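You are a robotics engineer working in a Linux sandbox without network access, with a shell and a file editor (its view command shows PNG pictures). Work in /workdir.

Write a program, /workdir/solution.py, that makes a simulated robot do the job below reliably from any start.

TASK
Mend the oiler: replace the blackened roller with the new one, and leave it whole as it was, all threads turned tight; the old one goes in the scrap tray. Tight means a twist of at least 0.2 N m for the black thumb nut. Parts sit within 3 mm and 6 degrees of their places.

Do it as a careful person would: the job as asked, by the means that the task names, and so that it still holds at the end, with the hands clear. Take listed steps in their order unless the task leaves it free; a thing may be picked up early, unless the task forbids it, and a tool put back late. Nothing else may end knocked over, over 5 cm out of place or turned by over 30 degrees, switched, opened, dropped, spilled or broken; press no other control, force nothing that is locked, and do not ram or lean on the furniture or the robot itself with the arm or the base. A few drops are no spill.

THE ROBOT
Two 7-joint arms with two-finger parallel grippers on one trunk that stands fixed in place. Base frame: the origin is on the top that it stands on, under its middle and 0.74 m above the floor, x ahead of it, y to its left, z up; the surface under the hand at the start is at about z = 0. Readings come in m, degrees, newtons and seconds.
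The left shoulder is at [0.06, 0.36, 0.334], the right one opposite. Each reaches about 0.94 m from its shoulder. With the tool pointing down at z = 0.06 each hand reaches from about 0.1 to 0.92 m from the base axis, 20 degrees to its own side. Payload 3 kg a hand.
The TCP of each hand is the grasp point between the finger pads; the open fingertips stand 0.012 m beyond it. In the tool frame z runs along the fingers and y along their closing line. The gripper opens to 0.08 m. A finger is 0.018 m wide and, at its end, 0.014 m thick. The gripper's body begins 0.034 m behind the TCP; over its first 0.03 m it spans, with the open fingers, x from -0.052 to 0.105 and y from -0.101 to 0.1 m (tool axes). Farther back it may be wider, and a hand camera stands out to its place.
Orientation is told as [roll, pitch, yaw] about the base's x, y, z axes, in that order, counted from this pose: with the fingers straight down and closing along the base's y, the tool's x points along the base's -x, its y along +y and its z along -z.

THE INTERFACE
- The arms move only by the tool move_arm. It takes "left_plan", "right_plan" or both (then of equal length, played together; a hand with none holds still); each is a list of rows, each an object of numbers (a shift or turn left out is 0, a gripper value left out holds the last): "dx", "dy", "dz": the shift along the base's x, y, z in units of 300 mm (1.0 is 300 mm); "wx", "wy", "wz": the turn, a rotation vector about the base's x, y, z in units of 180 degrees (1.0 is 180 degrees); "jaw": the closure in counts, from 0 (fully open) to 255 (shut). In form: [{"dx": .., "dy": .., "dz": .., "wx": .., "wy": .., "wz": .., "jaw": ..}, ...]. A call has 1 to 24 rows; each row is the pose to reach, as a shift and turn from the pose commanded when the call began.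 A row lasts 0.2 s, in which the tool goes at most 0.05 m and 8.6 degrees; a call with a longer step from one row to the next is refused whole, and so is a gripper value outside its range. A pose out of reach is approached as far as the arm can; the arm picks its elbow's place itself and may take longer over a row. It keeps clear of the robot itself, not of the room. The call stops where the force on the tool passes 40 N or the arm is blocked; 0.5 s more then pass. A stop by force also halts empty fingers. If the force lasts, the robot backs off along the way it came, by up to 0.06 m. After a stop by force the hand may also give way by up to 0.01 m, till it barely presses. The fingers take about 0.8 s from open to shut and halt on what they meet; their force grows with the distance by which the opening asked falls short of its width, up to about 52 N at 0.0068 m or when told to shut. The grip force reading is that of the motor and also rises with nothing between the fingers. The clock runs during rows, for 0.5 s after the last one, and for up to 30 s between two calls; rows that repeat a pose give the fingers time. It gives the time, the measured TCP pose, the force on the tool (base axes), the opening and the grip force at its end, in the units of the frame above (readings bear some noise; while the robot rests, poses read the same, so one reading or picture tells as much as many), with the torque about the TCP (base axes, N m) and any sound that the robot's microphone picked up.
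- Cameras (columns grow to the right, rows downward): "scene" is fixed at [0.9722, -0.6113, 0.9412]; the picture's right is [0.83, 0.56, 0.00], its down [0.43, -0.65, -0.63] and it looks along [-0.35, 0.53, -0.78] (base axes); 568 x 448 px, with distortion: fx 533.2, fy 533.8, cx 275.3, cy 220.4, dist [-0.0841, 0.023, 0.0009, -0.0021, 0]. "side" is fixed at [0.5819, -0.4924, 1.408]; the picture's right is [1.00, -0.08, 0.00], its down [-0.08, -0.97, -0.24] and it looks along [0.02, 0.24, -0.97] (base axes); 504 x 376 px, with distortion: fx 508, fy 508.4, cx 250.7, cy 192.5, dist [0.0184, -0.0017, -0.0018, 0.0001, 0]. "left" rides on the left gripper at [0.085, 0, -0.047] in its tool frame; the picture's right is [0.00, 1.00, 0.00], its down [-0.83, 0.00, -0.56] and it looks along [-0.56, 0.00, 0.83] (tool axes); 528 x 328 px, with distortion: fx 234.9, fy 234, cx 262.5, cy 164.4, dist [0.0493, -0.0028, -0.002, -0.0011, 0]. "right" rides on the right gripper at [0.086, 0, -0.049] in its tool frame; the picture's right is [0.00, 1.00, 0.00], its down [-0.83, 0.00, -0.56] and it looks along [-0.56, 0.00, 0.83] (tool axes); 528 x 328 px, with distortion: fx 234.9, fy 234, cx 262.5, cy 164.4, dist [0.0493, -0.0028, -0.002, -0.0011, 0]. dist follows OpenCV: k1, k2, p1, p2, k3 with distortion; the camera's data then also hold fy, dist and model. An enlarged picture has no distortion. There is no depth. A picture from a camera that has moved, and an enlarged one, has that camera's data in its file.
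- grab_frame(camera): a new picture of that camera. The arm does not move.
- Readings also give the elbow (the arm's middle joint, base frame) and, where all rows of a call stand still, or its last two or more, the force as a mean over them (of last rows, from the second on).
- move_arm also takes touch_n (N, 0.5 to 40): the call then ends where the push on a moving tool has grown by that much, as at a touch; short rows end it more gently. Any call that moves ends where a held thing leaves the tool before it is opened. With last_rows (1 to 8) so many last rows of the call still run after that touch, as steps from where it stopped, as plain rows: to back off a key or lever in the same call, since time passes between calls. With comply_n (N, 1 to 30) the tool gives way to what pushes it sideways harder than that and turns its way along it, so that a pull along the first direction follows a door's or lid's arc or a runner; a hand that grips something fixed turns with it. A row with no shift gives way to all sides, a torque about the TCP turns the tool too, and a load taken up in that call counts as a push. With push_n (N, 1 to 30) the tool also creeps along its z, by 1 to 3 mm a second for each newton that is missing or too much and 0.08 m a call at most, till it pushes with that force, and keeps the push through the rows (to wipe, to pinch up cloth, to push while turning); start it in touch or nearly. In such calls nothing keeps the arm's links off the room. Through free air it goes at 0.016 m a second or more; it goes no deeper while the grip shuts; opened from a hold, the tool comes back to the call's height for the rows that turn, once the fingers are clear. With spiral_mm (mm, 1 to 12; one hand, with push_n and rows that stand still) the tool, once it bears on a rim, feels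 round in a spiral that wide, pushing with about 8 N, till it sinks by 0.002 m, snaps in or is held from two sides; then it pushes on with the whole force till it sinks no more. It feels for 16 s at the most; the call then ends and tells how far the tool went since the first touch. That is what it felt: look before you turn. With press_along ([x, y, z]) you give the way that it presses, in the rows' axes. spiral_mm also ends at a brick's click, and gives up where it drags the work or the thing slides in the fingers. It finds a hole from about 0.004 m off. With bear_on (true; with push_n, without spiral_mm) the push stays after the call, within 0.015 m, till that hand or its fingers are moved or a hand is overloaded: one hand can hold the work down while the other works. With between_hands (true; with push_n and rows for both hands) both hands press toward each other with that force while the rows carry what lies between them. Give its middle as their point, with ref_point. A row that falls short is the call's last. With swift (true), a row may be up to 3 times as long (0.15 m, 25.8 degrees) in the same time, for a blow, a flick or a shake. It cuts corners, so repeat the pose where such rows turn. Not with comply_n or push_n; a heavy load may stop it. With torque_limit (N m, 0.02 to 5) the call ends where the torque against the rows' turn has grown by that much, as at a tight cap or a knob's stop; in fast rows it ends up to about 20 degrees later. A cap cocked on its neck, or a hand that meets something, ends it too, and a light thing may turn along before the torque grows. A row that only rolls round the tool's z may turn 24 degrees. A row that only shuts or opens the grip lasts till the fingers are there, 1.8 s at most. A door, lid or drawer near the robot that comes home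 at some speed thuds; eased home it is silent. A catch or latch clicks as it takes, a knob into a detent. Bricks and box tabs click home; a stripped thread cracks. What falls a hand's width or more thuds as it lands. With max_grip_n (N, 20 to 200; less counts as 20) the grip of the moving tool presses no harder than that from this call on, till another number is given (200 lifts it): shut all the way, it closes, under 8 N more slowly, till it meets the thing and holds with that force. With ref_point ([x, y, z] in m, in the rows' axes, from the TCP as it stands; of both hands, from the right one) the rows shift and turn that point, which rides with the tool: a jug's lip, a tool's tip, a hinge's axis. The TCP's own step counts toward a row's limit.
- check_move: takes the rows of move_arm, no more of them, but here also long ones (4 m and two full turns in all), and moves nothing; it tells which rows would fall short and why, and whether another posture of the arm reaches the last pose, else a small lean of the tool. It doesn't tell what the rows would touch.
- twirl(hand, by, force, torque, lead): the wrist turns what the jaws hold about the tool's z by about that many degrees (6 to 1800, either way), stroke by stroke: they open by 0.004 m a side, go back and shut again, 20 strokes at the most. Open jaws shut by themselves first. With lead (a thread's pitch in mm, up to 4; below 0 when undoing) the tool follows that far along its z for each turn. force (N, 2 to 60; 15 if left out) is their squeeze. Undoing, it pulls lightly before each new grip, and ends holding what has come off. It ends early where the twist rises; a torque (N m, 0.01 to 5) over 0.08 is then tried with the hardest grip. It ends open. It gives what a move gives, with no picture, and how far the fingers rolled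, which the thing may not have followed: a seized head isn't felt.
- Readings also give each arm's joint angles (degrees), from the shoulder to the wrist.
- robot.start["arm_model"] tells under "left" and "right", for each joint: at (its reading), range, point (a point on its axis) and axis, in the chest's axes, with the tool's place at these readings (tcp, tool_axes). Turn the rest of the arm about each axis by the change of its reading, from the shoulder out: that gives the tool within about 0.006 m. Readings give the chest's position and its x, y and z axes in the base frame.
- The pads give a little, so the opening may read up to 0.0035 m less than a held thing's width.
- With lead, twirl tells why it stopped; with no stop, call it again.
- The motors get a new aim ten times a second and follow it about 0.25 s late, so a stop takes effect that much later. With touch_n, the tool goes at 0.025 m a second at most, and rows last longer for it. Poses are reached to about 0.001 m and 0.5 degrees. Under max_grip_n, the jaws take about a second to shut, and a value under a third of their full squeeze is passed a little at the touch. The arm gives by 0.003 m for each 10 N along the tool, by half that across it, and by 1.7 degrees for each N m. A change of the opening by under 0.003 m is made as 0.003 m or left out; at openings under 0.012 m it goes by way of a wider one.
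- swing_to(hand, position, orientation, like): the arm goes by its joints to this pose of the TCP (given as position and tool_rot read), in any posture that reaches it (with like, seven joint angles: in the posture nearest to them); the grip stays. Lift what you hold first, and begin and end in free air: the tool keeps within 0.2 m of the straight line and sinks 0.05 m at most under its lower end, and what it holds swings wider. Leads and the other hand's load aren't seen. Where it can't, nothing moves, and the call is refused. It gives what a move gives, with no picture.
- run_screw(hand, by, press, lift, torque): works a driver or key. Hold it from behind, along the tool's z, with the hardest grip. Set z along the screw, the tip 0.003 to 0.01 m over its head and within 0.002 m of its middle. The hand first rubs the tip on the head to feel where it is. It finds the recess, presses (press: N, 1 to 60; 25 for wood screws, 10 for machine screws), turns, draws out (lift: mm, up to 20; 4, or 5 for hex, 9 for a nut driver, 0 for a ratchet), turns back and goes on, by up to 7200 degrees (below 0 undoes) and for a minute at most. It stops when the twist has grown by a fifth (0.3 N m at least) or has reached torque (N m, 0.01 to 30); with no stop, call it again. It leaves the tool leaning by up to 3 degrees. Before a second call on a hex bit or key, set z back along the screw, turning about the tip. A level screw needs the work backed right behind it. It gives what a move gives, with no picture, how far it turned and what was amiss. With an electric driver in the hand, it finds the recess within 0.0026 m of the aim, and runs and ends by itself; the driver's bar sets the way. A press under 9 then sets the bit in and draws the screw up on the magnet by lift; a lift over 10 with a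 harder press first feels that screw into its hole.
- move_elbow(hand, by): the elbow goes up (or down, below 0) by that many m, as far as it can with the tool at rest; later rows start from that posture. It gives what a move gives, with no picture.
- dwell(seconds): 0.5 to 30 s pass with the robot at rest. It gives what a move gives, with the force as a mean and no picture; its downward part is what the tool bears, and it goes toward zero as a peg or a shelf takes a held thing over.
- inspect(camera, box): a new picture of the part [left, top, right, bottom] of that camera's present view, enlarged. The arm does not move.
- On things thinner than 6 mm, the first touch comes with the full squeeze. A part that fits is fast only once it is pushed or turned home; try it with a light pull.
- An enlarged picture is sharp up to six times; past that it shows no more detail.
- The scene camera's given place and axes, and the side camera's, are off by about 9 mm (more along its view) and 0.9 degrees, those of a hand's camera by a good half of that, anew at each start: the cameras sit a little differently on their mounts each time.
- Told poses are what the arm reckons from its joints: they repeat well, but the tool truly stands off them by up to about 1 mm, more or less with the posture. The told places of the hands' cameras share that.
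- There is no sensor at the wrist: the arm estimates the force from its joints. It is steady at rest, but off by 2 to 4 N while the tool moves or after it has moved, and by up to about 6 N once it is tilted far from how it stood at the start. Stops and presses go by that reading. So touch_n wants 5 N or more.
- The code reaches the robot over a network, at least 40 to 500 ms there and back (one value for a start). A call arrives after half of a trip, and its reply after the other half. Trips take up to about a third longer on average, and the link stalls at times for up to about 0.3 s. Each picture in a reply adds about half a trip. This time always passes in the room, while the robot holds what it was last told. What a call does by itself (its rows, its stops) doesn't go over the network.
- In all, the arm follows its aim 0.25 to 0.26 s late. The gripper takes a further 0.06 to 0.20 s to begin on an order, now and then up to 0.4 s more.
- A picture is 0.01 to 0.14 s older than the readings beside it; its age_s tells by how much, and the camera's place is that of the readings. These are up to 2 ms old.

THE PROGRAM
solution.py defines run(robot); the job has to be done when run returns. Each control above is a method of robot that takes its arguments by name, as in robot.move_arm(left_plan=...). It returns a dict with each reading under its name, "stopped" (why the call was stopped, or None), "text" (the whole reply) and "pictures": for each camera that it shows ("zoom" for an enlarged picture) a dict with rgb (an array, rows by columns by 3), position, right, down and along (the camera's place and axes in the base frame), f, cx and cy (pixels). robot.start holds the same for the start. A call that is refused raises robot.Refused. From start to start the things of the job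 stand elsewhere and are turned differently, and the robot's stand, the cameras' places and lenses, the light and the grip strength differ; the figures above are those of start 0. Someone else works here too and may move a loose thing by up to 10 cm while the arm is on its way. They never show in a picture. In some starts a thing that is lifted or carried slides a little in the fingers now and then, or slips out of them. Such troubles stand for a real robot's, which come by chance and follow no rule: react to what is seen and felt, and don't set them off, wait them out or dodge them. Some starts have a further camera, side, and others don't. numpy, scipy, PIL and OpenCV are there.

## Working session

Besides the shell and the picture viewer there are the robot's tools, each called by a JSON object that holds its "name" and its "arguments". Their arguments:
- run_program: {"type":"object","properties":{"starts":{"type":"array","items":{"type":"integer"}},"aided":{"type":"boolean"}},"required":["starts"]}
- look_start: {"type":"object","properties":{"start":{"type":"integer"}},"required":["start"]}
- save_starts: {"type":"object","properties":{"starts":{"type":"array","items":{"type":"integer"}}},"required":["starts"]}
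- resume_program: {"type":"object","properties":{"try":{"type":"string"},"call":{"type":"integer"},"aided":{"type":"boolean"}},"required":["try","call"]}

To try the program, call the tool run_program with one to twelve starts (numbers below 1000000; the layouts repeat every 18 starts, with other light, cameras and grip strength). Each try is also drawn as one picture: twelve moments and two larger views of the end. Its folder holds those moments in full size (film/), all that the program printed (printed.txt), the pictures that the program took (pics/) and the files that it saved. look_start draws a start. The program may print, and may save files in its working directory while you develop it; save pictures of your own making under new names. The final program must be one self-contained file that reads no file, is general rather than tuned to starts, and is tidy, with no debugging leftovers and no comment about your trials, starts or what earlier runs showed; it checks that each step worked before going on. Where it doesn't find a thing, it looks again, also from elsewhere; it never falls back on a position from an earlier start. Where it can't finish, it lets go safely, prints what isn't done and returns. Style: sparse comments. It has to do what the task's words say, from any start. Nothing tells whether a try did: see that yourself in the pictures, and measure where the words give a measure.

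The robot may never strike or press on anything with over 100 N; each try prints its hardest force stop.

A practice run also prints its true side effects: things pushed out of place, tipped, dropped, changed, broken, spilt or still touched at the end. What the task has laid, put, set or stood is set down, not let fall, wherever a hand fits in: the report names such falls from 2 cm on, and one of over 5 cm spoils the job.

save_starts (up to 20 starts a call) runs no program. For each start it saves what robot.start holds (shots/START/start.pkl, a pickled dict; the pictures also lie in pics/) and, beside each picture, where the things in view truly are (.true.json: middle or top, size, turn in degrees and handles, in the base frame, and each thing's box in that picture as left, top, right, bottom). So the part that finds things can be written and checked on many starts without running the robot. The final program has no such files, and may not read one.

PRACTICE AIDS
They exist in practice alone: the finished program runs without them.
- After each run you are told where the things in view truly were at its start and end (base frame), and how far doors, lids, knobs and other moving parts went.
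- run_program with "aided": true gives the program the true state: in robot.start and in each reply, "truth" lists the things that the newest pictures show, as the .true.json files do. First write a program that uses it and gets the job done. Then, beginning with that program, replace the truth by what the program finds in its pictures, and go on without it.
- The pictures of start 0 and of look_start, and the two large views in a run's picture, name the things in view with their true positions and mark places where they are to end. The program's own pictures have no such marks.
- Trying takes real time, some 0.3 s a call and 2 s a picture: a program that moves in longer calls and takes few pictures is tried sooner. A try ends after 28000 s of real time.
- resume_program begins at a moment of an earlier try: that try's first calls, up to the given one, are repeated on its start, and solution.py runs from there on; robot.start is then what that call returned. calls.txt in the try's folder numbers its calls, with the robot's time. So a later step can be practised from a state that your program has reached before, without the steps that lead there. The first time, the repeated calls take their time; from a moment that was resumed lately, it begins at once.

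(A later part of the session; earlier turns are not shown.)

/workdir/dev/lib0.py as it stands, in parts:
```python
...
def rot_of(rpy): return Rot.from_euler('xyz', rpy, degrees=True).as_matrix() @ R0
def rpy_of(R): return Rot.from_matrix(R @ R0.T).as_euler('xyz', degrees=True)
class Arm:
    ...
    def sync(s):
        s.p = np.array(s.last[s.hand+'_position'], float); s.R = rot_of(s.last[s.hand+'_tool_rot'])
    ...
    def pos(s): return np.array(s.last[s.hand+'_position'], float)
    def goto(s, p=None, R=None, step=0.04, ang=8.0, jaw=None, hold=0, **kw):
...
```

View /tmp/a.png

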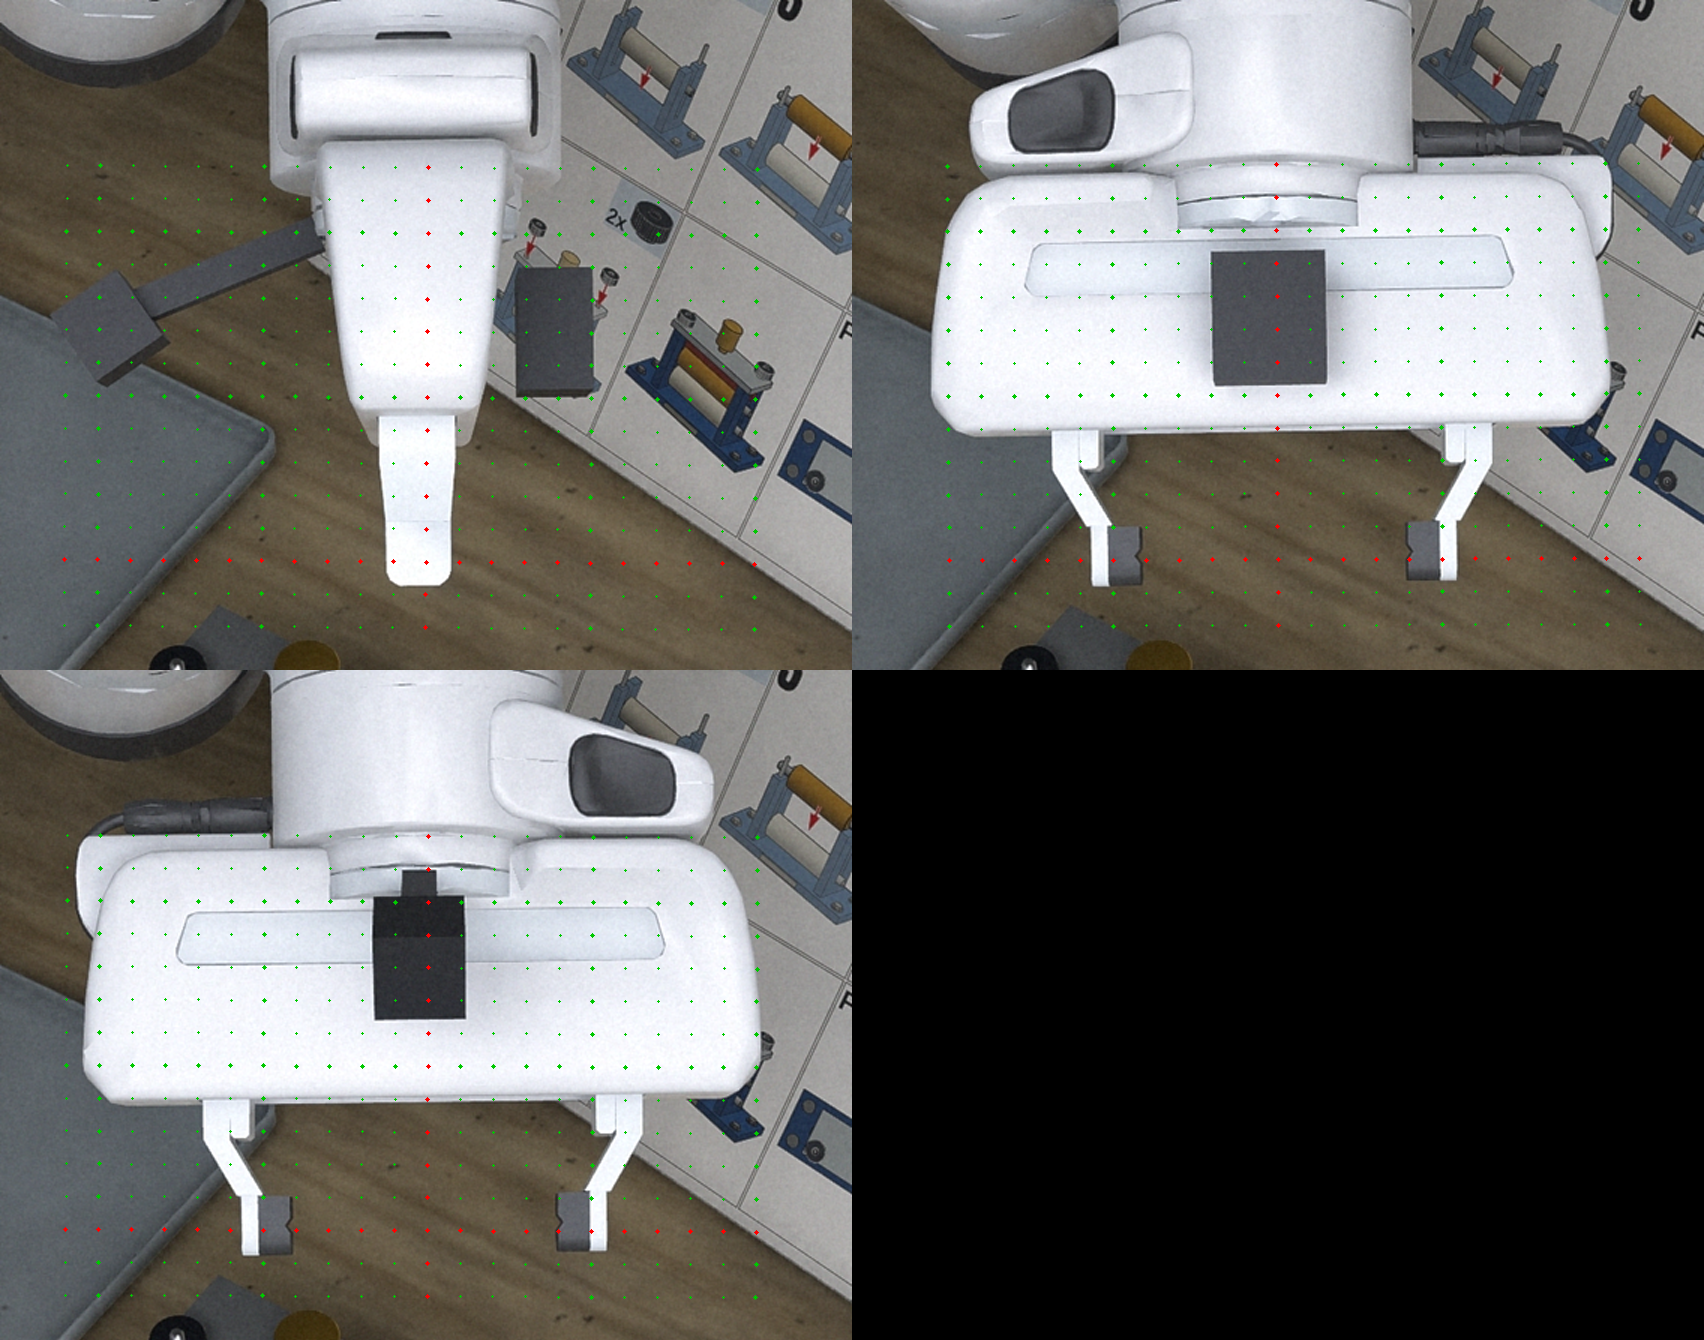

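```bash
cd /workdir; cat >> lib0.py <<'EOF'
def jaw(w): return int(round(np.clip(255*(1-w/0.08),0,255)))
def show(tag, r, h='right'):
    t = r['text'].split('\n')
    extra = [l for l in t if not l.startswith(('left_','right_','chest','clock','right joints','left joints'))]
    print(tag, r.get('clock'), r.get(h+'_position'), r.get(h+'_tool_rot'), 'F', r.get(h+'_ft_force'), 'T', r.get(h+'_ft_torque'), 'op', r.get(h+'_opening'), r.get(h+'_finger_force'), 'stop', r['stopped'], extra)
def truth(robot, names, cam='right'):
    r = robot.grab_frame(camera=cam)
    for t in r['truth']:
        if any(n in t['name'] for n in names): print('   TRUE', t['name'], t.get('centre'), t['yaw'], t.get('tilt'), t.get('foot_top_z'))
    return r
def down(yaw): return rot_of([0,0,yaw])
EOF
cp lib0.py dev/; cat lib0.py > solution.py; cat >> solution.py <<'EOF'
def run(robot):
    a = Arm(robot, 'right')
    N = np.array([0.543,-0.163])
    a.goto([*N,0.16], down(0), jaw=jaw(0.04))
    truth(robot,['nut'])
    show('down', a.goto([*N,0.1145], step=0.02))
    truth(robot,['nut'])
    for k in range(6):
        r = robot.twirl(hand='right', by=-720, force=20, torque=1.0, lead=-1.0)
        a.last=r; a.sync()
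        show('twirl', r)
        if k==0: print([k for k in r])
        truth(robot,['nut'])
        if r['right_opening']<0.027: break
    show('up', a.goto(a.p+[0,0,0.04], step=0.01))
    truth(robot,['nut'])
    robot.inspect(camera='right', box=[170,120,360,300])
    robot.inspect(camera='scene', box=[195,205,305,300])
EOF
```

```text
(no output)
```

{"name": "run_program", "arguments": {"starts": [0], "aided": true}}

```text
start 0: the program ran to its end; ended at 205 s after 16 calls; force stops 0; side effects: wj oiler nut0 is still touched; picture: runs/004_start0/film.png
truly, at the start (base frame, m): new roller middle [0.684, -0.265, 0.015], turned -55.0 degrees; yellow upper roller middle [0.6, -0.145, 0.06], turned 0.0 degrees; oiler bridge middle [0.6, -0.145, 0.115], turned 0.0 degrees; black thumb nut middle [0.543, -0.163, 0.107], turned 0.0 degrees; black thumb nut middle [0.657, -0.127, 0.107], turned 0.0 degrees; blackened roller middle [0.6, -0.145, 0.03], turned 0.0 degrees; scrap tray top [0.865, -0.03, 0.004], turned 0.0 degrees; oiler leaflet middle [0.597, 0.222, 0.133], turned -11.0 degrees; wooden roller rest middle [0.782, -0.231, 0.016], turned -16.0 degrees
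truly, at the end (base frame, m): new roller middle [0.684, -0.265, 0.015], turned -55.0 degrees; yellow upper roller middle [0.6, -0.145, 0.06], turned 0.0 degrees; red wick bar middle [0.6, -0.145, 0.082], turned 0.0 degrees; oiler bridge middle [0.6, -0.145, 0.115], turned 0.0 degrees; black thumb nut middle [0.543, -0.163, 0.158], turned -124.0 degrees; black thumb nut middle [0.657, -0.127, 0.107], turned 0.0 degrees; blackened roller middle [0.6, -0.145, 0.03], turned 0.0 degrees; scrap tray top [0.865, -0.03, 0.004], turned 0.0 degrees; grey parts tray middle [0.335, -0.075, 0.008], turned 0.0 degrees; wooden roller rest middle [0.782, -0.231, 0.016], turned -16.0 degrees; oiler leaflet middle [0.597, 0.222, 0.133], turned -11.0 degrees; scrap tray middle [0.865, -0.03, 0.015], turned 0.0 degrees
   TRUE black thumb nut [0.543, -0.163, 0.107] 0.0 0 [0.1, 0.114]
   TRUE black thumb nut [0.657, -0.127, 0.107] 0.0 0 [0.1, 0.114]
down 4.5 [0.5436, -0.1638, 0.1146] [0.0, 0.0, 0.0] F [0.6, 0.6, 0.0] T [-0.04, 0.12, 0.06] op 0.04 0.0 stop None []
   TRUE black thumb nut [0.543, -0.163, 0.107] 0.0 0 [0.1, 0.114]
   TRUE black thumb nut [0.657, -0.127, 0.107] 0.0 0 [0.1, 0.114]
twirl 59.4 [0.5428, -0.1627, 0.1169] [0.2, -0.3, -180.0] F [0.0, 0.3, 0.2] T [-0.19, 0.17, -0.19] op 0.0387 0.1 stop None ['fingers rolled: -720.0', 'strokes: 5']
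['stopped', 'text', 'clock', 'left_position', 'left_tool_rot', 'left_ft_force', 'left_mean force', 'left_ft_torque', 'left_opening', 'left_finger_force', 'left_joint angles', 'left_elbow', 'right_position', 'right_tool_rot', 'right_ft_force', 'right_mean force', 'right_ft_torque', 'right_opening', 'right_finger_force', 'right_joint angles', 'right_elbow', 'chest position', 'chest axes', 'fingers rolled', 'strokes', 'truth', 'pictures']
   TRUE black thumb nut [0.543, -0.163, 0.109] -15.0 0 [0.102, 0.116]
   TRUE black thumb nut [0.657, -0.127, 0.107] 0.0 0 [0.1, 0.114]
twirl 121.0 [0.5432, -0.1627, 0.1187] [0.7, 0.1, -179.4] F [-0.7, 0.4, -1.1] T [0.19, -0.2, -0.03] op 0.0378 0.0 stop None ['fingers rolled: -720.0', 'strokes: 5']
   TRUE black thumb nut [0.543, -0.163, 0.111] -15.0 0 [0.104, 0.118]
   TRUE black thumb nut [0.657, -0.127, 0.107] 0.0 0 [0.1, 0.114]
twirl 182.1 [0.5432, -0.1626, 0.1223] [1.0, 0.3, -178.9] F [-0.6, 0.1, -0.3] T [-0.07, -0.1, 0.01] op 0.0378 0.0 stop None ['fingers rolled: -720.0', 'strokes: 5']
   TRUE black thumb nut [0.543, -0.163, 0.113] -14.0 0 [0.106, 0.12]
   TRUE black thumb nut [0.657, -0.127, 0.107] 0.0 0 [0.1, 0.114]
twirl 201.6 [0.5424, -0.163, 0.127] [0.8, -0.9, -108.6] F [0.7, 0.4, -1.5] T [0.04, 0.14, 0.0] op 0.0238 20.5 stop it has come off its thread and is still held ['fingers rolled: -250.0', 'strokes: 2', 'stopped: it has come off its thread and is still held']
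   TRUE black thumb nut [0.543, -0.163, 0.118] -124.0 2 [0.11, 0.126]
   TRUE black thumb nut [0.657, -0.127, 0.107] 0.0 0 [0.1, 0.114]
up 203.7 [0.5422, -0.163, 0.1675] [0.8, -0.9, -108.6] F [0.2, -1.2, -0.8] T [0.14, 0.01, -0.06] op 0.0234 49.5 stop None []
   TRUE black thumb nut [0.543, -0.163, 0.158] -124.0 2 [0.15, 0.166]
   TRUE black thumb nut [0.657, -0.127, 0.107] 0.0 0 [0.1, 0.114]
```

```bash
cd /workdir; ls -la --time-style=full-iso runs/004_start0 runs/004_start0/pics | head -50; cat > dev/mont.py <<'EOF'
import sys,cv2,numpy as np
a=sys.argv[1:]; cols=int(a[0]); sc=float(a[1]); fs=a[2:]
ims=[]
for f in fs:
    i=cv2.resize(cv2.imread(f),None,fx=sc,fy=sc,interpolation=cv2.INTER_CUBIC if sc>1 else cv2.INTER_AREA)
    cv2.putText(i,'/'.join(f.split('/')[-3:]).replace('/pics','')[-34:],(3,12),0,0.4,(0,255,255),1); ims.append(i)
H=max(i.shape[0] for i in ims);W=max(i.shape[1] for i in ims)
ims=[cv2.copyMakeBorder(i,0,H-i.shape[0],0,W-i.shape[1],0) for i in ims]
while len(ims)%cols: ims.append(ims[0]*0)
cv2.imwrite('/tmp/a.png',np.vstack([np.hstack(ims[k:k+cols]) for k in range(0,len(ims),cols)]))
EOF
python3 dev/mont.py 3 1 $(ls runs/004_start0/pics/*.png | tail -6)
```

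```text
runs/004_start0:
total 1076
drwxr-xr-x 4 agent agent    4096 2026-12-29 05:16:58.419296572 +0000 .
drwxr-xr-x 5 agent agent    4096 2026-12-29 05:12:54.627286289 +0000 ..
-rw-r--r-- 1 agent agent     301 1970-01-01 00:00:00.000000000 +0000 calls.txt
drwxr-xr-x 2 agent agent    4096 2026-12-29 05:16:58.415296572 +0000 film
-rw-r--r-- 1 agent agent 1069698 1970-01-01 00:00:00.000000000 +0000 film.png
drwxr-xr-x 2 agent agent    4096 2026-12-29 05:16:37.720200762 +0000 pics
-rw-r--r-- 1 agent agent    2372 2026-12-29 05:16:35.639295611 +0000 printed.txt
-rw-r--r-- 1 agent agent    2944 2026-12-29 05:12:54.633811808 +0000 solution.py

runs/004_start0/pics:
total 3144
drwxr-xr-x 2 agent agent   4096 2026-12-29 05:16:37.720200762 +0000 .
drwxr-xr-x 4 agent agent   4096 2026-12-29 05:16:58.419296572 +0000 ..
-rw-r--r-- 1 agent agent    275 1970-01-01 00:00:00.000000000 +0000 000_left.json
-rw-r--r-- 1 agent agent 223456 1970-01-01 00:00:00.000000000 +0000 000_left.png
-rw-r--r-- 1 agent agent    274 1970-01-01 00:00:00.000000000 +0000 000_right.json
-rw-r--r-- 1 agent agent 219291 1970-01-01 00:00:00.000000000 +0000 000_right.png
-rw-r--r-- 1 agent agent    274 1970-01-01 00:00:00.000000000 +0000 000_scene.json
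-rw-r--r-- 1 agent agent 430153 1970-01-01 00:00:00.000000000 +0000 000_scene.png
-rw-r--r-- 1 agent agent    277 1970-01-01 00:00:00.000000000 +0000 000_side.json
-rw-r--r-- 1 agent agent 276198 1970-01-01 00:00:00.000000000 +0000 000_side.png
-rw-r--r-- 1 agent agent    272 1970-01-01 00:00:00.000000000 +0000 002_right.json
-rw-r--r-- 1 agent agent 204790 1970-01-01 00:00:00.000000000 +0000 002_right.png
-rw-r--r-- 1 agent agent    276 1970-01-01 00:00:00.000000000 +0000 004_right.json
-rw-r--r-- 1 agent agent 194524 1970-01-01 00:00:00.000000000 +0000 004_right.png
-rw-r--r-- 1 agent agent    278 1970-01-01 00:00:00.000000000 +0000 007_right.json
-rw-r--r-- 1 agent agent 188389 1970-01-01 00:00:00.000000000 +0000 007_right.png
-rw-r--r-- 1 agent agent    279 1970-01-01 00:00:00.000000000 +0000 010_right.json
-rw-r--r-- 1 agent agent 192484 1970-01-01 00:00:00.000000000 +0000 010_right.png
-rw-r--r-- 1 agent agent    281 1970-01-01 00:00:00.000000000 +0000 013_right.json
-rw-r--r-- 1 agent agent 190232 1970-01-01 00:00:00.000000000 +0000 013_right.png
-rw-r--r-- 1 agent agent    282 1970-01-01 00:00:00.000000000 +0000 016_right.json
-rw-r--r-- 1 agent agent 201901 1970-01-01 00:00:00.000000000 +0000 016_right.png
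-rw-r--r-- 1 agent agent    282 1970-01-01 00:00:00.000000000 +0000 018_right.json
-rw-r--r-- 1 agent agent 209740 1970-01-01 00:00:00.000000000 +0000 018_right.png
-rw-r--r-- 1 agent agent    199 1970-01-01 00:00:00.000000000 +0000 019_zoom.json
-rw-r--r-- 1 agent agent 199475 1970-01-01 00:00:00.000000000 +0000 019_zoom.png
-rw-r--r-- 1 agent agent    195 1970-01-01 00:00:00.000000000 +0000 020_zoom.json
-rw-r--r-- 1 agent agent 405052 1970-01-01 00:00:00.000000000 +0000 020_zoom.png
```

View /tmp/a.png

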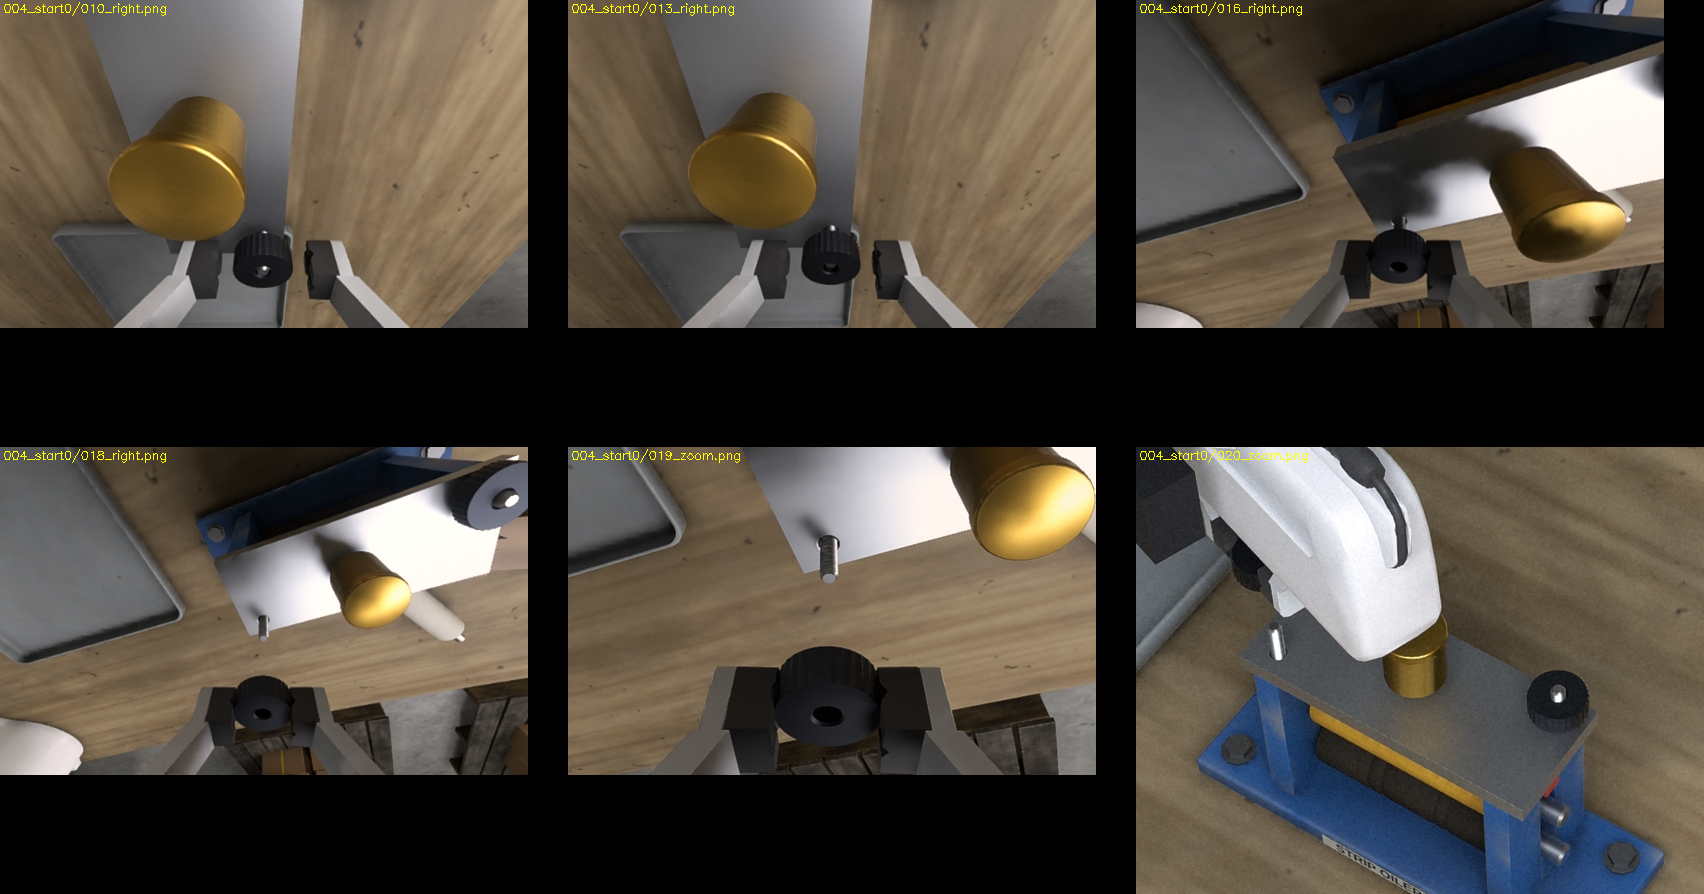

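```bash
cd /workdir; cat lib0.py > solution.py; cat >> solution.py <<'EOF'
import time
def roll(a, deg, dz=0, pre=None, post=None, **kw):
    n = int(np.ceil(abs(deg)/23.9))
    rows = [] if pre is None else [{'jaw':pre}]
    rows += [{'wz':deg*i/n/180,'dz':dz*i/n/0.3} for i in range(1,n+1)]
    if post is not None: rows += [dict(rows[-1]), dict(rows[-1], jaw=post)]
    a.last = a.robot.move_arm(**{a.hand+'_plan':rows}, **kw)
    if a.last['stopped']: a.sync()
    else:
        a.p = a.p+[0,0,dz]; a.R = Rot.from_euler('z',deg,degrees=True).as_matrix()@a.R
    return a.last
def run(robot):
    a = Arm(robot, 'right')
    N = np.array([0.543,-0.163])
    a.goto([*N,0.16], down(-75), jaw=jaw(0.036))
    show('down', a.goto([*N,0.1145], step=0.02))
    for k in range(10):
        try:
            show('grip', a.goto(jaw=jaw(0.018)))
            show('turn', roll(a, 280))
        except robot.Refused as e:
            print('REFUSED', e)
            show('turn', roll(a, 280, torque_limit=2.0))
        p=a.p.copy()
        show('pull', a.goto(p+[0,0,0.003], hold=2))
        if k>7 and a.last['right_ft_force'][2]>-4: break
        show('open', a.goto(p+[0,0,0.00078], jaw=jaw(0.033), hold=2))
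        try: show('back', roll(a, -280))
        except robot.Refused as e:
            show('back', roll(a, -280, torque_limit=2.0))
        if k in (0,1,5): truth(robot,['nut'])
    show('up', a.goto(a.p+[0,0,0.04], step=0.01))
    truth(robot,['nut'])
EOF
```

```text
(no output)
```

{"name": "run_program", "arguments": {"starts": [0], "aided": true}}

```text
start 0: the program ran to its end; ended at 97 s after 50 calls; force stops 0; side effects: wj oiler nut0 is still touched; picture: runs/005_start0/film.png
truly, at the start (base frame, m): new roller middle [0.684, -0.265, 0.015], turned -55.0 degrees; yellow upper roller middle [0.6, -0.145, 0.06], turned 0.0 degrees; oiler bridge middle [0.6, -0.145, 0.115], turned 0.0 degrees; black thumb nut middle [0.543, -0.163, 0.107], turned 0.0 degrees; black thumb nut middle [0.657, -0.127, 0.107], turned 0.0 degrees; blackened roller middle [0.6, -0.145, 0.03], turned 0.0 degrees; scrap tray top [0.865, -0.03, 0.004], turned 0.0 degrees; oiler leaflet middle [0.597, 0.222, 0.133], turned -11.0 degrees; wooden roller rest middle [0.782, -0.231, 0.016], turned -16.0 degrees
truly, at the end (base frame, m): new roller middle [0.684, -0.265, 0.015], turned -55.0 degrees; yellow upper roller middle [0.6, -0.145, 0.06], turned 0.0 degrees; oiler bridge middle [0.6, -0.145, 0.115], turned 0.0 degrees; black thumb nut middle [0.543, -0.163, 0.156], turned 1.0 degrees; black thumb nut middle [0.657, -0.127, 0.107], turned 0.0 degrees; blackened roller middle [0.6, -0.145, 0.03], turned 0.0 degrees; scrap tray top [0.865, -0.03, 0.004], turned 0.0 degrees; grey parts tray middle [0.335, -0.075, 0.008], turned 0.0 degrees; wooden roller rest middle [0.782, -0.231, 0.016], turned -16.0 degrees; oiler leaflet middle [0.597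, 0.222, 0.133], turned -11.0 degrees; scrap tray middle [0.865, -0.03, 0.015], turned 0.0 degrees
n 62.1 [0.5431, -0.1627, 0.1195] [-0.1, 0.2, -154.8] F [-1.5, 0.4, 3.2] T [-0.04, -0.01, 0.18] op 0.0238 50.4 stop None []
pull 63.5 [0.5431, -0.1627, 0.1195] [-0.1, 0.2, -155.0] F [0.4, 1.7, -5.8] T [-0.05, -0.03, 0.2] op 0.0238 50.6 stop None []
open 64.8 [0.5431, -0.1627, 0.1195] [-0.1, 0.2, -155.0] F [-0.2, 0.7, -0.4] T [-0.02, 0.18, 0.1] op 0.0328 0.1 stop None []
back 67.9 [0.5431, -0.1629, 0.1195] [-0.1, 0.1, -75.5] F [-0.3, 1.1, -0.4] T [-0.14, -0.06, 0.11] op 0.0328 0.0 stop None []
   TRUE black thumb nut [0.543, -0.163, 0.112] -120.0 0 [0.105, 0.119]
   TRUE black thumb nut [0.657, -0.127, 0.107] 0.0 0 [0.1, 0.114]
grip 69.4 [0.543, -0.163, 0.1194] [-0.1, 0.1, -75.0] F [-0.4, 1.0, -0.3] T [-0.03, -0.19, 0.13] op 0.0235 40.8 stop None []
turn 72.6 [0.5427, -0.1631, 0.1203] [0.0, 0.2, -154.9] F [-1.1, -1.2, 2.4] T [0.1, 0.19, 0.03] op 0.0235 40.1 stop None []
pull 73.9 [0.5427, -0.1631, 0.1203] [0.0, 0.2, -155.1] F [0.9, 0.0, -6.4] T [0.1, 0.13, 0.03] op 0.0235 41.4 stop None []
open 75.2 [0.5427, -0.163, 0.1203] [0.0, 0.2, -155.2] F [-0.2, -1.0, -0.2] T [0.09, 0.07, -0.02] op 0.0334 0.0 stop None []
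back 78.4 [0.5432, -0.1634, 0.1203] [-0.1, 0.0, -75.6] F [-0.1, -0.3, -1.2] T [0.03, 0.11, -0.02] op 0.0334 0.0 stop None []
grip 79.7 [0.5429, -0.1631, 0.1202] [-0.1, 0.0, -75.1] F [0.7, 1.0, 0.3] T [-0.08, 0.06, 0.03] op 0.0238 45.9 stop None []
turn 82.9 [0.5427, -0.1625, 0.1208] [0.2, 0.0, -154.6] F [0.3, 0.5, -0.4] T [0.13, 0.26, -0.02] op 0.0238 46.3 stop None []
pull 84.2 [0.5428, -0.1626, 0.1226] [0.2, -0.1, -154.8] F [0.4, -0.1, -0.9] T [0.18, 0.1, 0.08] op 0.0238 46.3 stop None []
open 85.6 [0.5427, -0.1624, 0.1212] [0.2, -0.1, -154.8] F [0.6, -0.4, 0.4] T [0.03, 0.08, 0.08] op 0.0328 0.1 stop None []
back 88.8 [0.5431, -0.1631, 0.1213] [0.1, 0.0, -75.4] F [0.2, -0.7, -0.3] T [0.18, 0.08, 0.04] op 0.0328 0.0 stop None []
grip 90.7 [0.5429, -0.1629, 0.121] [0.1, 0.0, -75.1] F [0.0, -0.8, -1.2] T [0.16, -0.03, 0.05] op 0.0238 41.1 stop None []
turn 93.8 [0.5426, -0.1627, 0.1211] [-0.1, 0.0, -154.7] F [0.9, 0.4, 0.4] T [-0.07, 0.03, 0.05] op 0.0238 40.6 stop None []
pull 95.2 [0.5424, -0.1628, 0.1236] [-0.2, 0.0, -154.9] F [-0.6, -0.5, -1.3] T [0.17, -0.15, -0.07] op 0.0238 40.4 stop None []
up 96.7 [0.5426, -0.1632, 0.1635] [-0.2, 0.0, -154.9] F [0.2, -0.7, -1.2] T [0.03, 0.13, 0.04] op 0.0238 40.8 stop None []
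   TRUE black thumb nut [0.543, -0.163, 0.156] 1.0 0 [0.149, 0.163]
   TRUE black thumb nut [0.657, -0.127, 0.107] 0.0 0 [0.1, 0.114]
```

```bash
cd /workdir; cut -c1-260 $(ls -d runs/* | tail -1)/printed.txt
```

```text
down 4.0 [0.5432, -0.1628, 0.1149] [0.2, 0.1, -74.8] F [0.6, 0.4, -0.8] T [0.04, 0.11, 0.13] op 0.0357 0.0 stop None []
grip 5.3 [0.543, -0.1628, 0.1146] [0.2, 0.1, -74.8] F [1.8, 0.6, -0.4] T [-0.02, 0.41, 0.09] op 0.0235 40.7 stop None []
turn 8.5 [0.543, -0.1627, 0.1154] [0.1, 0.1, -154.8] F [-1.6, 0.5, 2.1] T [-0.27, 0.02, 0.0] op 0.0235 40.7 stop None []
pull 9.8 [0.5429, -0.1626, 0.1156] [0.0, 0.1, -155.0] F [0.9, 1.4, -6.1] T [-0.15, 0.08, -0.02] op 0.0235 40.6 stop None []
open 11.2 [0.5429, -0.1626, 0.1156] [0.0, 0.1, -155.0] F [0.5, 0.1, 0.3] T [0.05, 0.1, 0.01] op 0.0334 0.0 stop None []
back 14.3 [0.5434, -0.1634, 0.1157] [0.1, 0.0, -75.7] F [-0.6, 0.4, -0.7] T [-0.04, -0.05, -0.09] op 0.0334 0.0 stop None []
   TRUE black thumb nut [0.543, -0.163, 0.108] -80.0 0 [0.101, 0.115]
   TRUE black thumb nut [0.657, -0.127, 0.107] 0.0 0 [0.1, 0.114]
grip 15.8 [0.543, -0.1629, 0.1156] [0.1, 0.0, -75.2] F [0.2, 0.9, -0.1] T [-0.14, -0.01, -0.04] op 0.0238 46.1 stop None []
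turn 18.9 [0.5426, -0.1629, 0.1165] [0.1, 0.1, -154.9] F [-1.8, -1.9, 1.4] T [0.13, -0.04, -0.01] op 0.0238 46.2 stop None []
pull 20.3 [0.5425, -0.1629, 0.1165] [0.2, 0.1, -155.0] F [0.7, 0.3, -7.0] T [0.06, -0.16, 0.04] op 0.0238 46.1 stop None []
open 21.6 [0.5429, -0.1626, 0.1161] [0.2, 0.1, -155.0] F [-0.1, 0.5, -0.8] T [0.01, 0.14, 0.12] op 0.0328 0.0 stop None []
back 24.8 [0.5427, -0.1622, 0.1161] [0.0, -0.2, -75.3] F [-0.3, 0.0, -0.3] T [-0.03, -0.24, 0.05] op 0.0328 0.0 stop None []
   TRUE black thumb nut [0.543, -0.163, 0.109] -161.0 0 [0.102, 0.116]
   TRUE black thumb nut [0.657, -0.127, 0.107] 0.0 0 [0.1, 0.114]
grip 26.9 [0.5427, -0.1624, 0.1161] [0.1, -0.2, -75.0] F [-0.7, -0.7, -0.4] T [0.01, -0.17, 0.04] op 0.0238 50.3 stop None []
turn 30.2 [0.5432, -0.1626, 0.1171] [0.1, 0.1, -154.7] F [-1.1, -0.5, 1.2] T [0.02, 0.08, 0.04] op 0.0238 50.7 stop None []
pull 31.5 [0.5431, -0.1626, 0.1172] [0.1, 0.1, -154.7] F [5.0, 3.0, -7.6] T [0.03, 0.04, 0.05] op 0.0238 51.0 stop None []
open 32.9 [0.5422, -0.1632, 0.1172] [0.1, 0.1, -154.7] F [-0.5, 0.4, -1.4] T [-0.08, -0.07, 0.12] op 0.0328 0.0 stop None []
back 36.0 [0.5429, -0.1623, 0.1171] [0.0, 0.0, -75.3] F [-0.3, 0.4, -1.1] T [0.01, -0.11, -0.05] op 0.0328 0.1 stop None []
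grip 37.2 [0.5428, -0.1632, 0.1169] [0.0, 0.0, -75.0] F [-0.7, 0.6, -1.1] T [-0.07, -0.06, -0.13] op 0.0235 40.3 stop None []
turn 40.3 [0.5428, -0.163, 0.1177] [0.1, 0.2, -154.7] F [-0.7, -0.9, 1.9] T [-0.06, 0.26, 0.01] op 0.0235 41.1 stop None []
pull 41.7 [0.5428, -0.163, 0.1177] [0.1, 0.2, -155.1] F [1.1, 0.3, -6.5] T [-0.04, 0.21, 0.01] op 0.0235 40.7 stop None []
open 43.1 [0.5429, -0.1629, 0.1178] [0.1, 0.2, -155.1] F [0.8, -0.2, -0.1] T [0.01, 0.02, -0.07] op 0.0334 0.1 stop None []
back 46.2 [0.5433, -0.1632, 0.1177] [0.1, 0.0, -75.4] F [0.0, 0.9, -0.4] T [0.04, -0.01, -0.13] op 0.0334 0.0 stop None []
grip 48.1 [0.5429, -0.163, 0.1177] [0.1, 0.0, -75.0] F [0.3, 0.4, -0.9] T [-0.13, 0.0, -0.15] op 0.0238 40.3 stop None []
turn 51.2 [0.5428, -0.1628, 0.1186] [0.1, 0.0, -154.8] F [-1.1, 0.6, 0.9] T [-0.12, 0.01, 0.08] op 0.0238 40.3 stop None []
pull 52.6 [0.5428, -0.1628, 0.1186] [0.1, 0.0, -155.0] F [0.9, 1.0, -7.5] T [-0.05, 0.02, 0.11] op 0.0238 40.9 stop None []
open 53.9 [0.5429, -0.1627, 0.1188] [0.1, 0.0, -155.0] F [0.2, -0.3, -0.7] T [-0.02, -0.13, 0.02] op 0.033 0.0 stop None []
back 57.2 [0.5427, -0.1628, 0.1187] [-0.1, 0.2, -75.3] F [0.3, -0.4, -0.5] T [0.02, 0.06, 0.07] op 0.033 0.0 stop None []
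grip 59.0 [0.5428, -0.1627, 0.1185] [-0.1, 0.2, -75.1] F [0.6, -0.7, -0.5] T [0.09, 0.1, 0.08] op 0.0238 50.8 stop None []
turn 62.1 [0.5431, -0.1627, 0.1195] [-0.1, 0.2, -154.8] F [-1.5, 0.4, 3.2] T [-0.04, -0.01, 0.18] op 0.0238 50.4 stop None []
pull 63.5 [0.5431, -0.1627, 0.1195] [-0.1, 0.2, -155.0] F [0.4, 1.7, -5.8] T [-0.05, -0.03, 0.2] op 0.0238 50.6 stop None []
open 64.8 [0.5431, -0.1627, 0.1195] [-0.1, 0.2, -155.0] F [-0.2, 0.7, -0.4] T [-0.02, 0.18, 0.1] op 0.0328 0.1 stop None []
back 67.9 [0.5431, -0.1629, 0.1195] [-0.1, 0.1, -75.5] F [-0.3, 1.1, -0.4] T [-0.14, -0.06, 0.11] op 0.0328 0.0 stop None []
   TRUE black thumb nut [0.543, -0.163, 0.112] -120.0 0 [0.105, 0.119]
   TRUE black thumb nut [0.657, -0.127, 0.107] 0.0 0 [0.1, 0.114]
grip 69.4 [0.543, -0.163, 0.1194] [-0.1, 0.1, -75.0] F [-0.4, 1.0, -0.3] T [-0.03, -0.19, 0.13] op 0.0235 40.8 stop None []
turn 72.6 [0.5427, -0.1631, 0.1203] [0.0, 0.2, -154.9] F [-1.1, -1.2, 2.4] T [0.1, 0.19, 0.03] op 0.0235 40.1 stop None []
pull 73.9 [0.5427, -0.1631, 0.1203] [0.0, 0.2, -155.1] F [0.9, 0.0, -6.4] T [0.1, 0.13, 0.03] op 0.0235 41.4 stop None []
open 75.2 [0.5427, -0.163, 0.1203] [0.0, 0.2, -155.2] F [-0.2, -1.0, -0.2] T [0.09, 0.07, -0.02] op 0.0334 0.0 stop None []
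back 78.4 [0.5432, -0.1634, 0.1203] [-0.1, 0.0, -75.6] F [-0.1, -0.3, -1.2] T [0.03, 0.11, -0.02] op 0.0334 0.0 stop None []
grip 79.7 [0.5429, -0.1631, 0.1202] [-0.1, 0.0, -75.1] F [0.7, 1.0, 0.3] T [-0.08, 0.06, 0.03] op 0.0238 45.9 stop None []
turn 82.9 [0.5427, -0.1625, 0.1208] [0.2, 0.0, -154.6] F [0.3, 0.5, -0.4] T [0.13, 0.26, -0.02] op 0.0238 46.3 stop None []
pull 84.2 [0.5428, -0.1626, 0.1226] [0.2, -0.1, -154.8] F [0.4, -0.1, -0.9] T [0.18, 0.1, 0.08] op 0.0238 46.3 stop None []
open 85.6 [0.5427, -0.1624, 0.1212] [0.2, -0.1, -154.8] F [0.6, -0.4, 0.4] T [0.03, 0.08, 0.08] op 0.0328 0.1 stop None []
back 88.8 [0.5431, -0.1631, 0.1213] [0.1, 0.0, -75.4] F [0.2, -0.7, -0.3] T [0.18, 0.08, 0.04] op 0.0328 0.0 stop None []
grip 90.7 [0.5429, -0.1629, 0.121] [0.1, 0.0, -75.1] F [0.0, -0.8, -1.2] T [0.16, -0.03, 0.05] op 0.0238 41.1 stop None []
turn 93.8 [0.5426, -0.1627, 0.1211] [-0.1, 0.0, -154.7] F [0.9, 0.4, 0.4] T [-0.07, 0.03, 0.05] op 0.0238 40.6 stop None []
pull 95.2 [0.5424, -0.1628, 0.1236] [-0.2, 0.0, -154.9] F [-0.6, -0.5, -1.3] T [0.17, -0.15, -0.07] op 0.0238 40.4 stop None []
up 96.7 [0.5426, -0.1632, 0.1635] [-0.2, 0.0, -154.9] F [0.2, -0.7, -1.2] T [0.03, 0.13, 0.04] op 0.0238 40.8 stop None []
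   TRUE black thumb nut [0.543, -0.163, 0.156] 1.0 0 [0.149, 0.163]
   TRUE black thumb nut [0.657, -0.127, 0.107] 0.0 0 [0.1, 0.114]
```

```bash
cd /workdir; cat >> lib0.py <<'EOF'
def roll(a, deg, dz=0, pre=None, post=None, **kw):
    n = int(np.ceil(abs(deg)/23.9))
    rows = [] if pre is None else [{'jaw':pre}]
    rows += [{'wz':deg*i/n/180,'dz':dz*i/n/0.3} for i in range(1,n+1)]
    if post is not None: rows += [dict(rows[-1]), dict(rows[-1], jaw=post)]
    a.last = a.robot.move_arm(**{a.hand+'_plan':rows}, **kw)
    if a.last['stopped']: a.sync()
    else:
        a.p = a.p+[0,0,dz]; a.R = Rot.from_euler('z',deg,degrees=True).as_matrix()@a.R
    return a.last
def yaw_now(a): return (rpy_of(a.R)[2]+110)%360-110
def turn_to(a, yaw):
    d = yaw-yaw_now(a)
    if abs(d)>0.5: roll(a, d)
    a.goto(R=down(yaw))
def tz(robot, box=None, cam='right'):
    robot.inspect(camera=cam, box=box or [132,82,396,246])
EOF
cp lib0.py dev/; cat lib0.py > solution.py; cat >> solution.py <<'EOF'
def undo(robot, a, N):
    a.goto([*N,0.17], jaw=jaw(0.036)); turn_to(a,-85)
    a.goto([*N,0.1145], step=0.02)
    for k in range(10):
        show('turn', roll(a, 305, dz=0.00085, pre=jaw(0.016)))
        if k>=6:
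            p=a.p.copy(); z=a.pos[2]
            show('pull', a.goto(p+[0,0,0.003], hold=1))
            if a.pos[2]-z>0.0012: break
            a.goto(p)
        roll(a, -305, pre=jaw(0.033))
    show('up', a.goto([*a.p[:2],0.17], step=0.02))
    truth(robot,['nut'])
def put(a, xy, z, yaw, w, h=0.19):
    turn_to(a,yaw)
    a.goto([*xy,h]); a.goto([*xy,z+0.008])
    show('set', a.goto([*xy,z-0.006], step=0.003, touch_n=6))
    a.goto(jaw=jaw(w)); a.goto([*xy,h])
def run(robot):
    a = Arm(robot, 'right')
    O=np.array([0.6,-0.145])
    undo(robot,a,O+[-0.057,-0.018]); put(a,[0.40,-0.16],0.016,0,0.04); truth(robot,['nut'])
    undo(robot,a,O+[0.057,0.018]); put(a,[0.35,-0.16],0.016,0,0.04); truth(robot,['nut'])
    a.goto([*O,0.19], jaw=jaw(0.045)); turn_to(a,90)
    a.goto([*O,0.124]); robot.grab_frame(camera='right')
    show('grip',a.goto(jaw=jaw(0.01))); robot.grab_frame(camera='right')
    show('lift',a.goto([*O,0.152],step=0.005)); truth(robot,['bridge'])
    a.goto([*O,0.2]); put(a,[0.335,-0.10],0.036,90,0.045,h=0.2); truth(robot,['bridge'])
    a.goto([*O,0.2]); truth(robot,['wick']); turn_to(a,0); robot.grab_frame(camera='right')
    a.goto([*O,0.088], jaw=jaw(0.045)); robot.grab_frame(camera='right')
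    show('grip',a.goto(jaw=jaw(0.01)))
    show('lift',a.goto([*O,0.13],step=0.01)); truth(robot,['wick'])
    a.goto([*O,0.19]); put(a,[0.335,-0.035],0.017,0,0.04); truth(robot,['wick'])
    G=O+[-0.008,0]
    a.goto([*G,0.19]); a.goto([*G,0.063], jaw=jaw(0.05)); robot.grab_frame(camera='right')
    show('grip',a.goto(jaw=jaw(0.01)))
    show('lift',a.goto([*G,0.125],step=0.01)); truth(robot,['yellow'])
    a.goto([*G,0.19]); put(a,[0.327,0.01],0.022,0,0.045); truth(robot,['yellow'])
    a.goto([*G,0.19], jaw=jaw(0.05)); a.goto([*G,0.07]); show('deep',a.goto([*G,0.034],step=0.005,touch_n=8)); robot.grab_frame(camera='right')
    robot.inspect(camera='scene', box=[185,205,315,320])
    show('grip',a.goto(jaw=jaw(0.01)))
    show('lift',a.goto([*G,0.125],step=0.01)); truth(robot,['blackened'])
    a.goto([*G,0.19]); put(a,[0.45,-0.3],0.018,0,0.045); truth(robot,['blackened'])
    robot.inspect(camera='scene', box=[195,225,305,320])
    for yaw,d,z in ((0,[0.03,0],0.2),(0,[-0.03,0],0.15),(90,[0,0.03],0.17),(180,[0,0],0.17),(-90,[0,-0.03],0.17)):
        a.goto([*(O+d),z]); turn_to(a,yaw); robot.grab_frame(camera='right'); tz(robot,[132,40,396,204])
EOF
```

```text
(no output)
```

{"name": "run_program", "arguments": {"starts": [0], "aided": true}}

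```text
start 0: the program ran to its end; ended at 272 s after 153 calls; force stops 0; side effects: none; picture: runs/006_start0/film.png
truly, at the start (base frame, m): new roller middle [0.684, -0.265, 0.015], turned -55.0 degrees; yellow upper roller middle [0.6, -0.145, 0.06], turned 0.0 degrees; oiler bridge middle [0.6, -0.145, 0.115], turned 0.0 degrees; black thumb nut middle [0.543, -0.163, 0.107], turned 0.0 degrees; black thumb nut middle [0.657, -0.127, 0.107], turned 0.0 degrees; blackened roller middle [0.6, -0.145, 0.03], turned 0.0 degrees; scrap tray top [0.865, -0.03, 0.004], turned 0.0 degrees; oiler leaflet middle [0.597, 0.222, 0.133], turned -11.0 degrees; wooden roller rest middle [0.782, -0.231, 0.016], turned -16.0 degrees
truly, at the end (base frame, m): new roller middle [0.684, -0.265, 0.015], turned -55.0 degrees; yellow upper roller middle [0.336, 0.017, 0.019], turned 0.0 degrees; red wick bar middle [0.337, -0.048, 0.012], turned 7.0 degrees; oiler bridge middle [0.336, -0.094, 0.027], turned 0.0 degrees; black thumb nut middle [0.4, -0.157, 0.011], turned 51.0 degrees; black thumb nut middle [0.349, -0.154, 0.011], turned 57.0 degrees; blackened roller middle [0.458, -0.3, 0.015], turned 0.0 degrees; scrap tray top [0.865, -0.03, 0.004], turned 0.0 degrees; wooden roller rest middle [0.782, -0.231, 0.016], turned -16.0 degrees; grey parts tray middle [0.335, -0.071, 0.008], turned 0.0 degrees; scrap tray middle [0.865, -0.03, 0.015], turned 0.0 degrees; oiler leaflet middle [0.597, 0.222, 0.133], turned -11.0 degrees
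0.0, 0.19] op 0.0234 51.8 stop None []
lift 196.2 [0.5992, -0.1451, 0.1293] [0.1, -0.1, -0.1] F [0.2, 0.1, -1.8] T [-0.11, -0.06, -0.2] op 0.0234 51.3 stop None []
   TRUE red wick bar [0.6, -0.145, 0.124] 0.0 0 [0.116, 0.131]
set 204.5 [0.335, -0.0349, 0.0171] [-0.1, -0.1, -0.1] F [0.6, -0.2, 0.6] T [0.21, 0.03, 0.02] op 0.0234 52.1 stop stopped in row 5 (right hand): the force on the tool changed by as much as was asked; the commanded pose now lies on the row's line, as far along as the tool got ["stopped in row 5 (right hand): the force on the tool changed by as much as was asked; the commanded pose now lies on the row's line, as far along as the tool got"]
   TRUE red wick bar [0.335, -0.035, 0.012] 0.0 0 [0.004, 0.019]
grip 213.8 [0.5911, -0.145, 0.0626] [-0.1, -0.1, 0.0] F [0.2, -0.4, -1.5] T [0.08, 0.13, 0.1] op 0.029 52.4 stop None []
lift 216.0 [0.5918, -0.1453, 0.1247] [-0.1, -0.1, 0.0] F [-0.6, 0.2, -2.4] T [0.07, 0.01, -0.07] op 0.029 52.1 stop None []
   TRUE yellow upper roller [0.601, -0.145, 0.122] 0.0 0 [0.107, 0.137]
set 224.0 [0.3261, 0.0097, 0.022] [0.1, 0.1, 0.2] F [-0.2, -0.5, -0.2] T [0.18, 0.03, 0.22] op 0.029 52.1 stop stopped in row 5 (right hand): the force on the tool changed by as much as was asked; the commanded pose now lies on the row's line, as far along as the tool got ["stopped in row 5 (right hand): the force on the tool changed by as much as was asked; the commanded pose now lies on the row's line, as far along as the tool got"]
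   TRUE yellow upper roller [0.336, 0.017, 0.019] 0.0 0 [0.004, 0.034]
deep 233.3 [0.5923, -0.1453, 0.0342] [0.1, 0.1, 0.1] F [0.7, -0.2, -0.2] T [0.14, 0.1, 0.01] op 0.0499 0.1 stop None []
grip 235.3 [0.5921, -0.1453, 0.0344] [0.1, 0.2, 0.2] F [0.3, -0.3, -1.0] T [0.05, 0.02, 0.07] op 0.0291 52.1 stop None []
lift 238.0 [0.5921, -0.1452, 0.1253] [0.1, 0.2, 0.1] F [1.2, 0.9, -2.5] T [-0.04, -0.03, -0.06] op 0.0291 51.7 stop None []
   TRUE blackened roller [0.6, -0.145, 0.121] 0.0 0 [0.106, 0.136]
set 245.8 [0.4503, -0.2997, 0.0192] [0.1, 0.2, 0.2] F [-0.6, 0.2, 0.4] T [-0.02, -0.21, 0.02] op 0.0291 52.2 stop stopped in row 4 (right hand): the force on the tool changed by as much as was asked; the commanded pose now lies on the row's line, as far along as the tool got ["stopped in row 4 (right hand): the force on the tool changed by as much as was asked; the commanded pose now lies on the row's line, as far along as the tool got"]
   TRUE blackened roller [0.458, -0.3, 0.015] 0.0 0 [0.0, 0.03]
```

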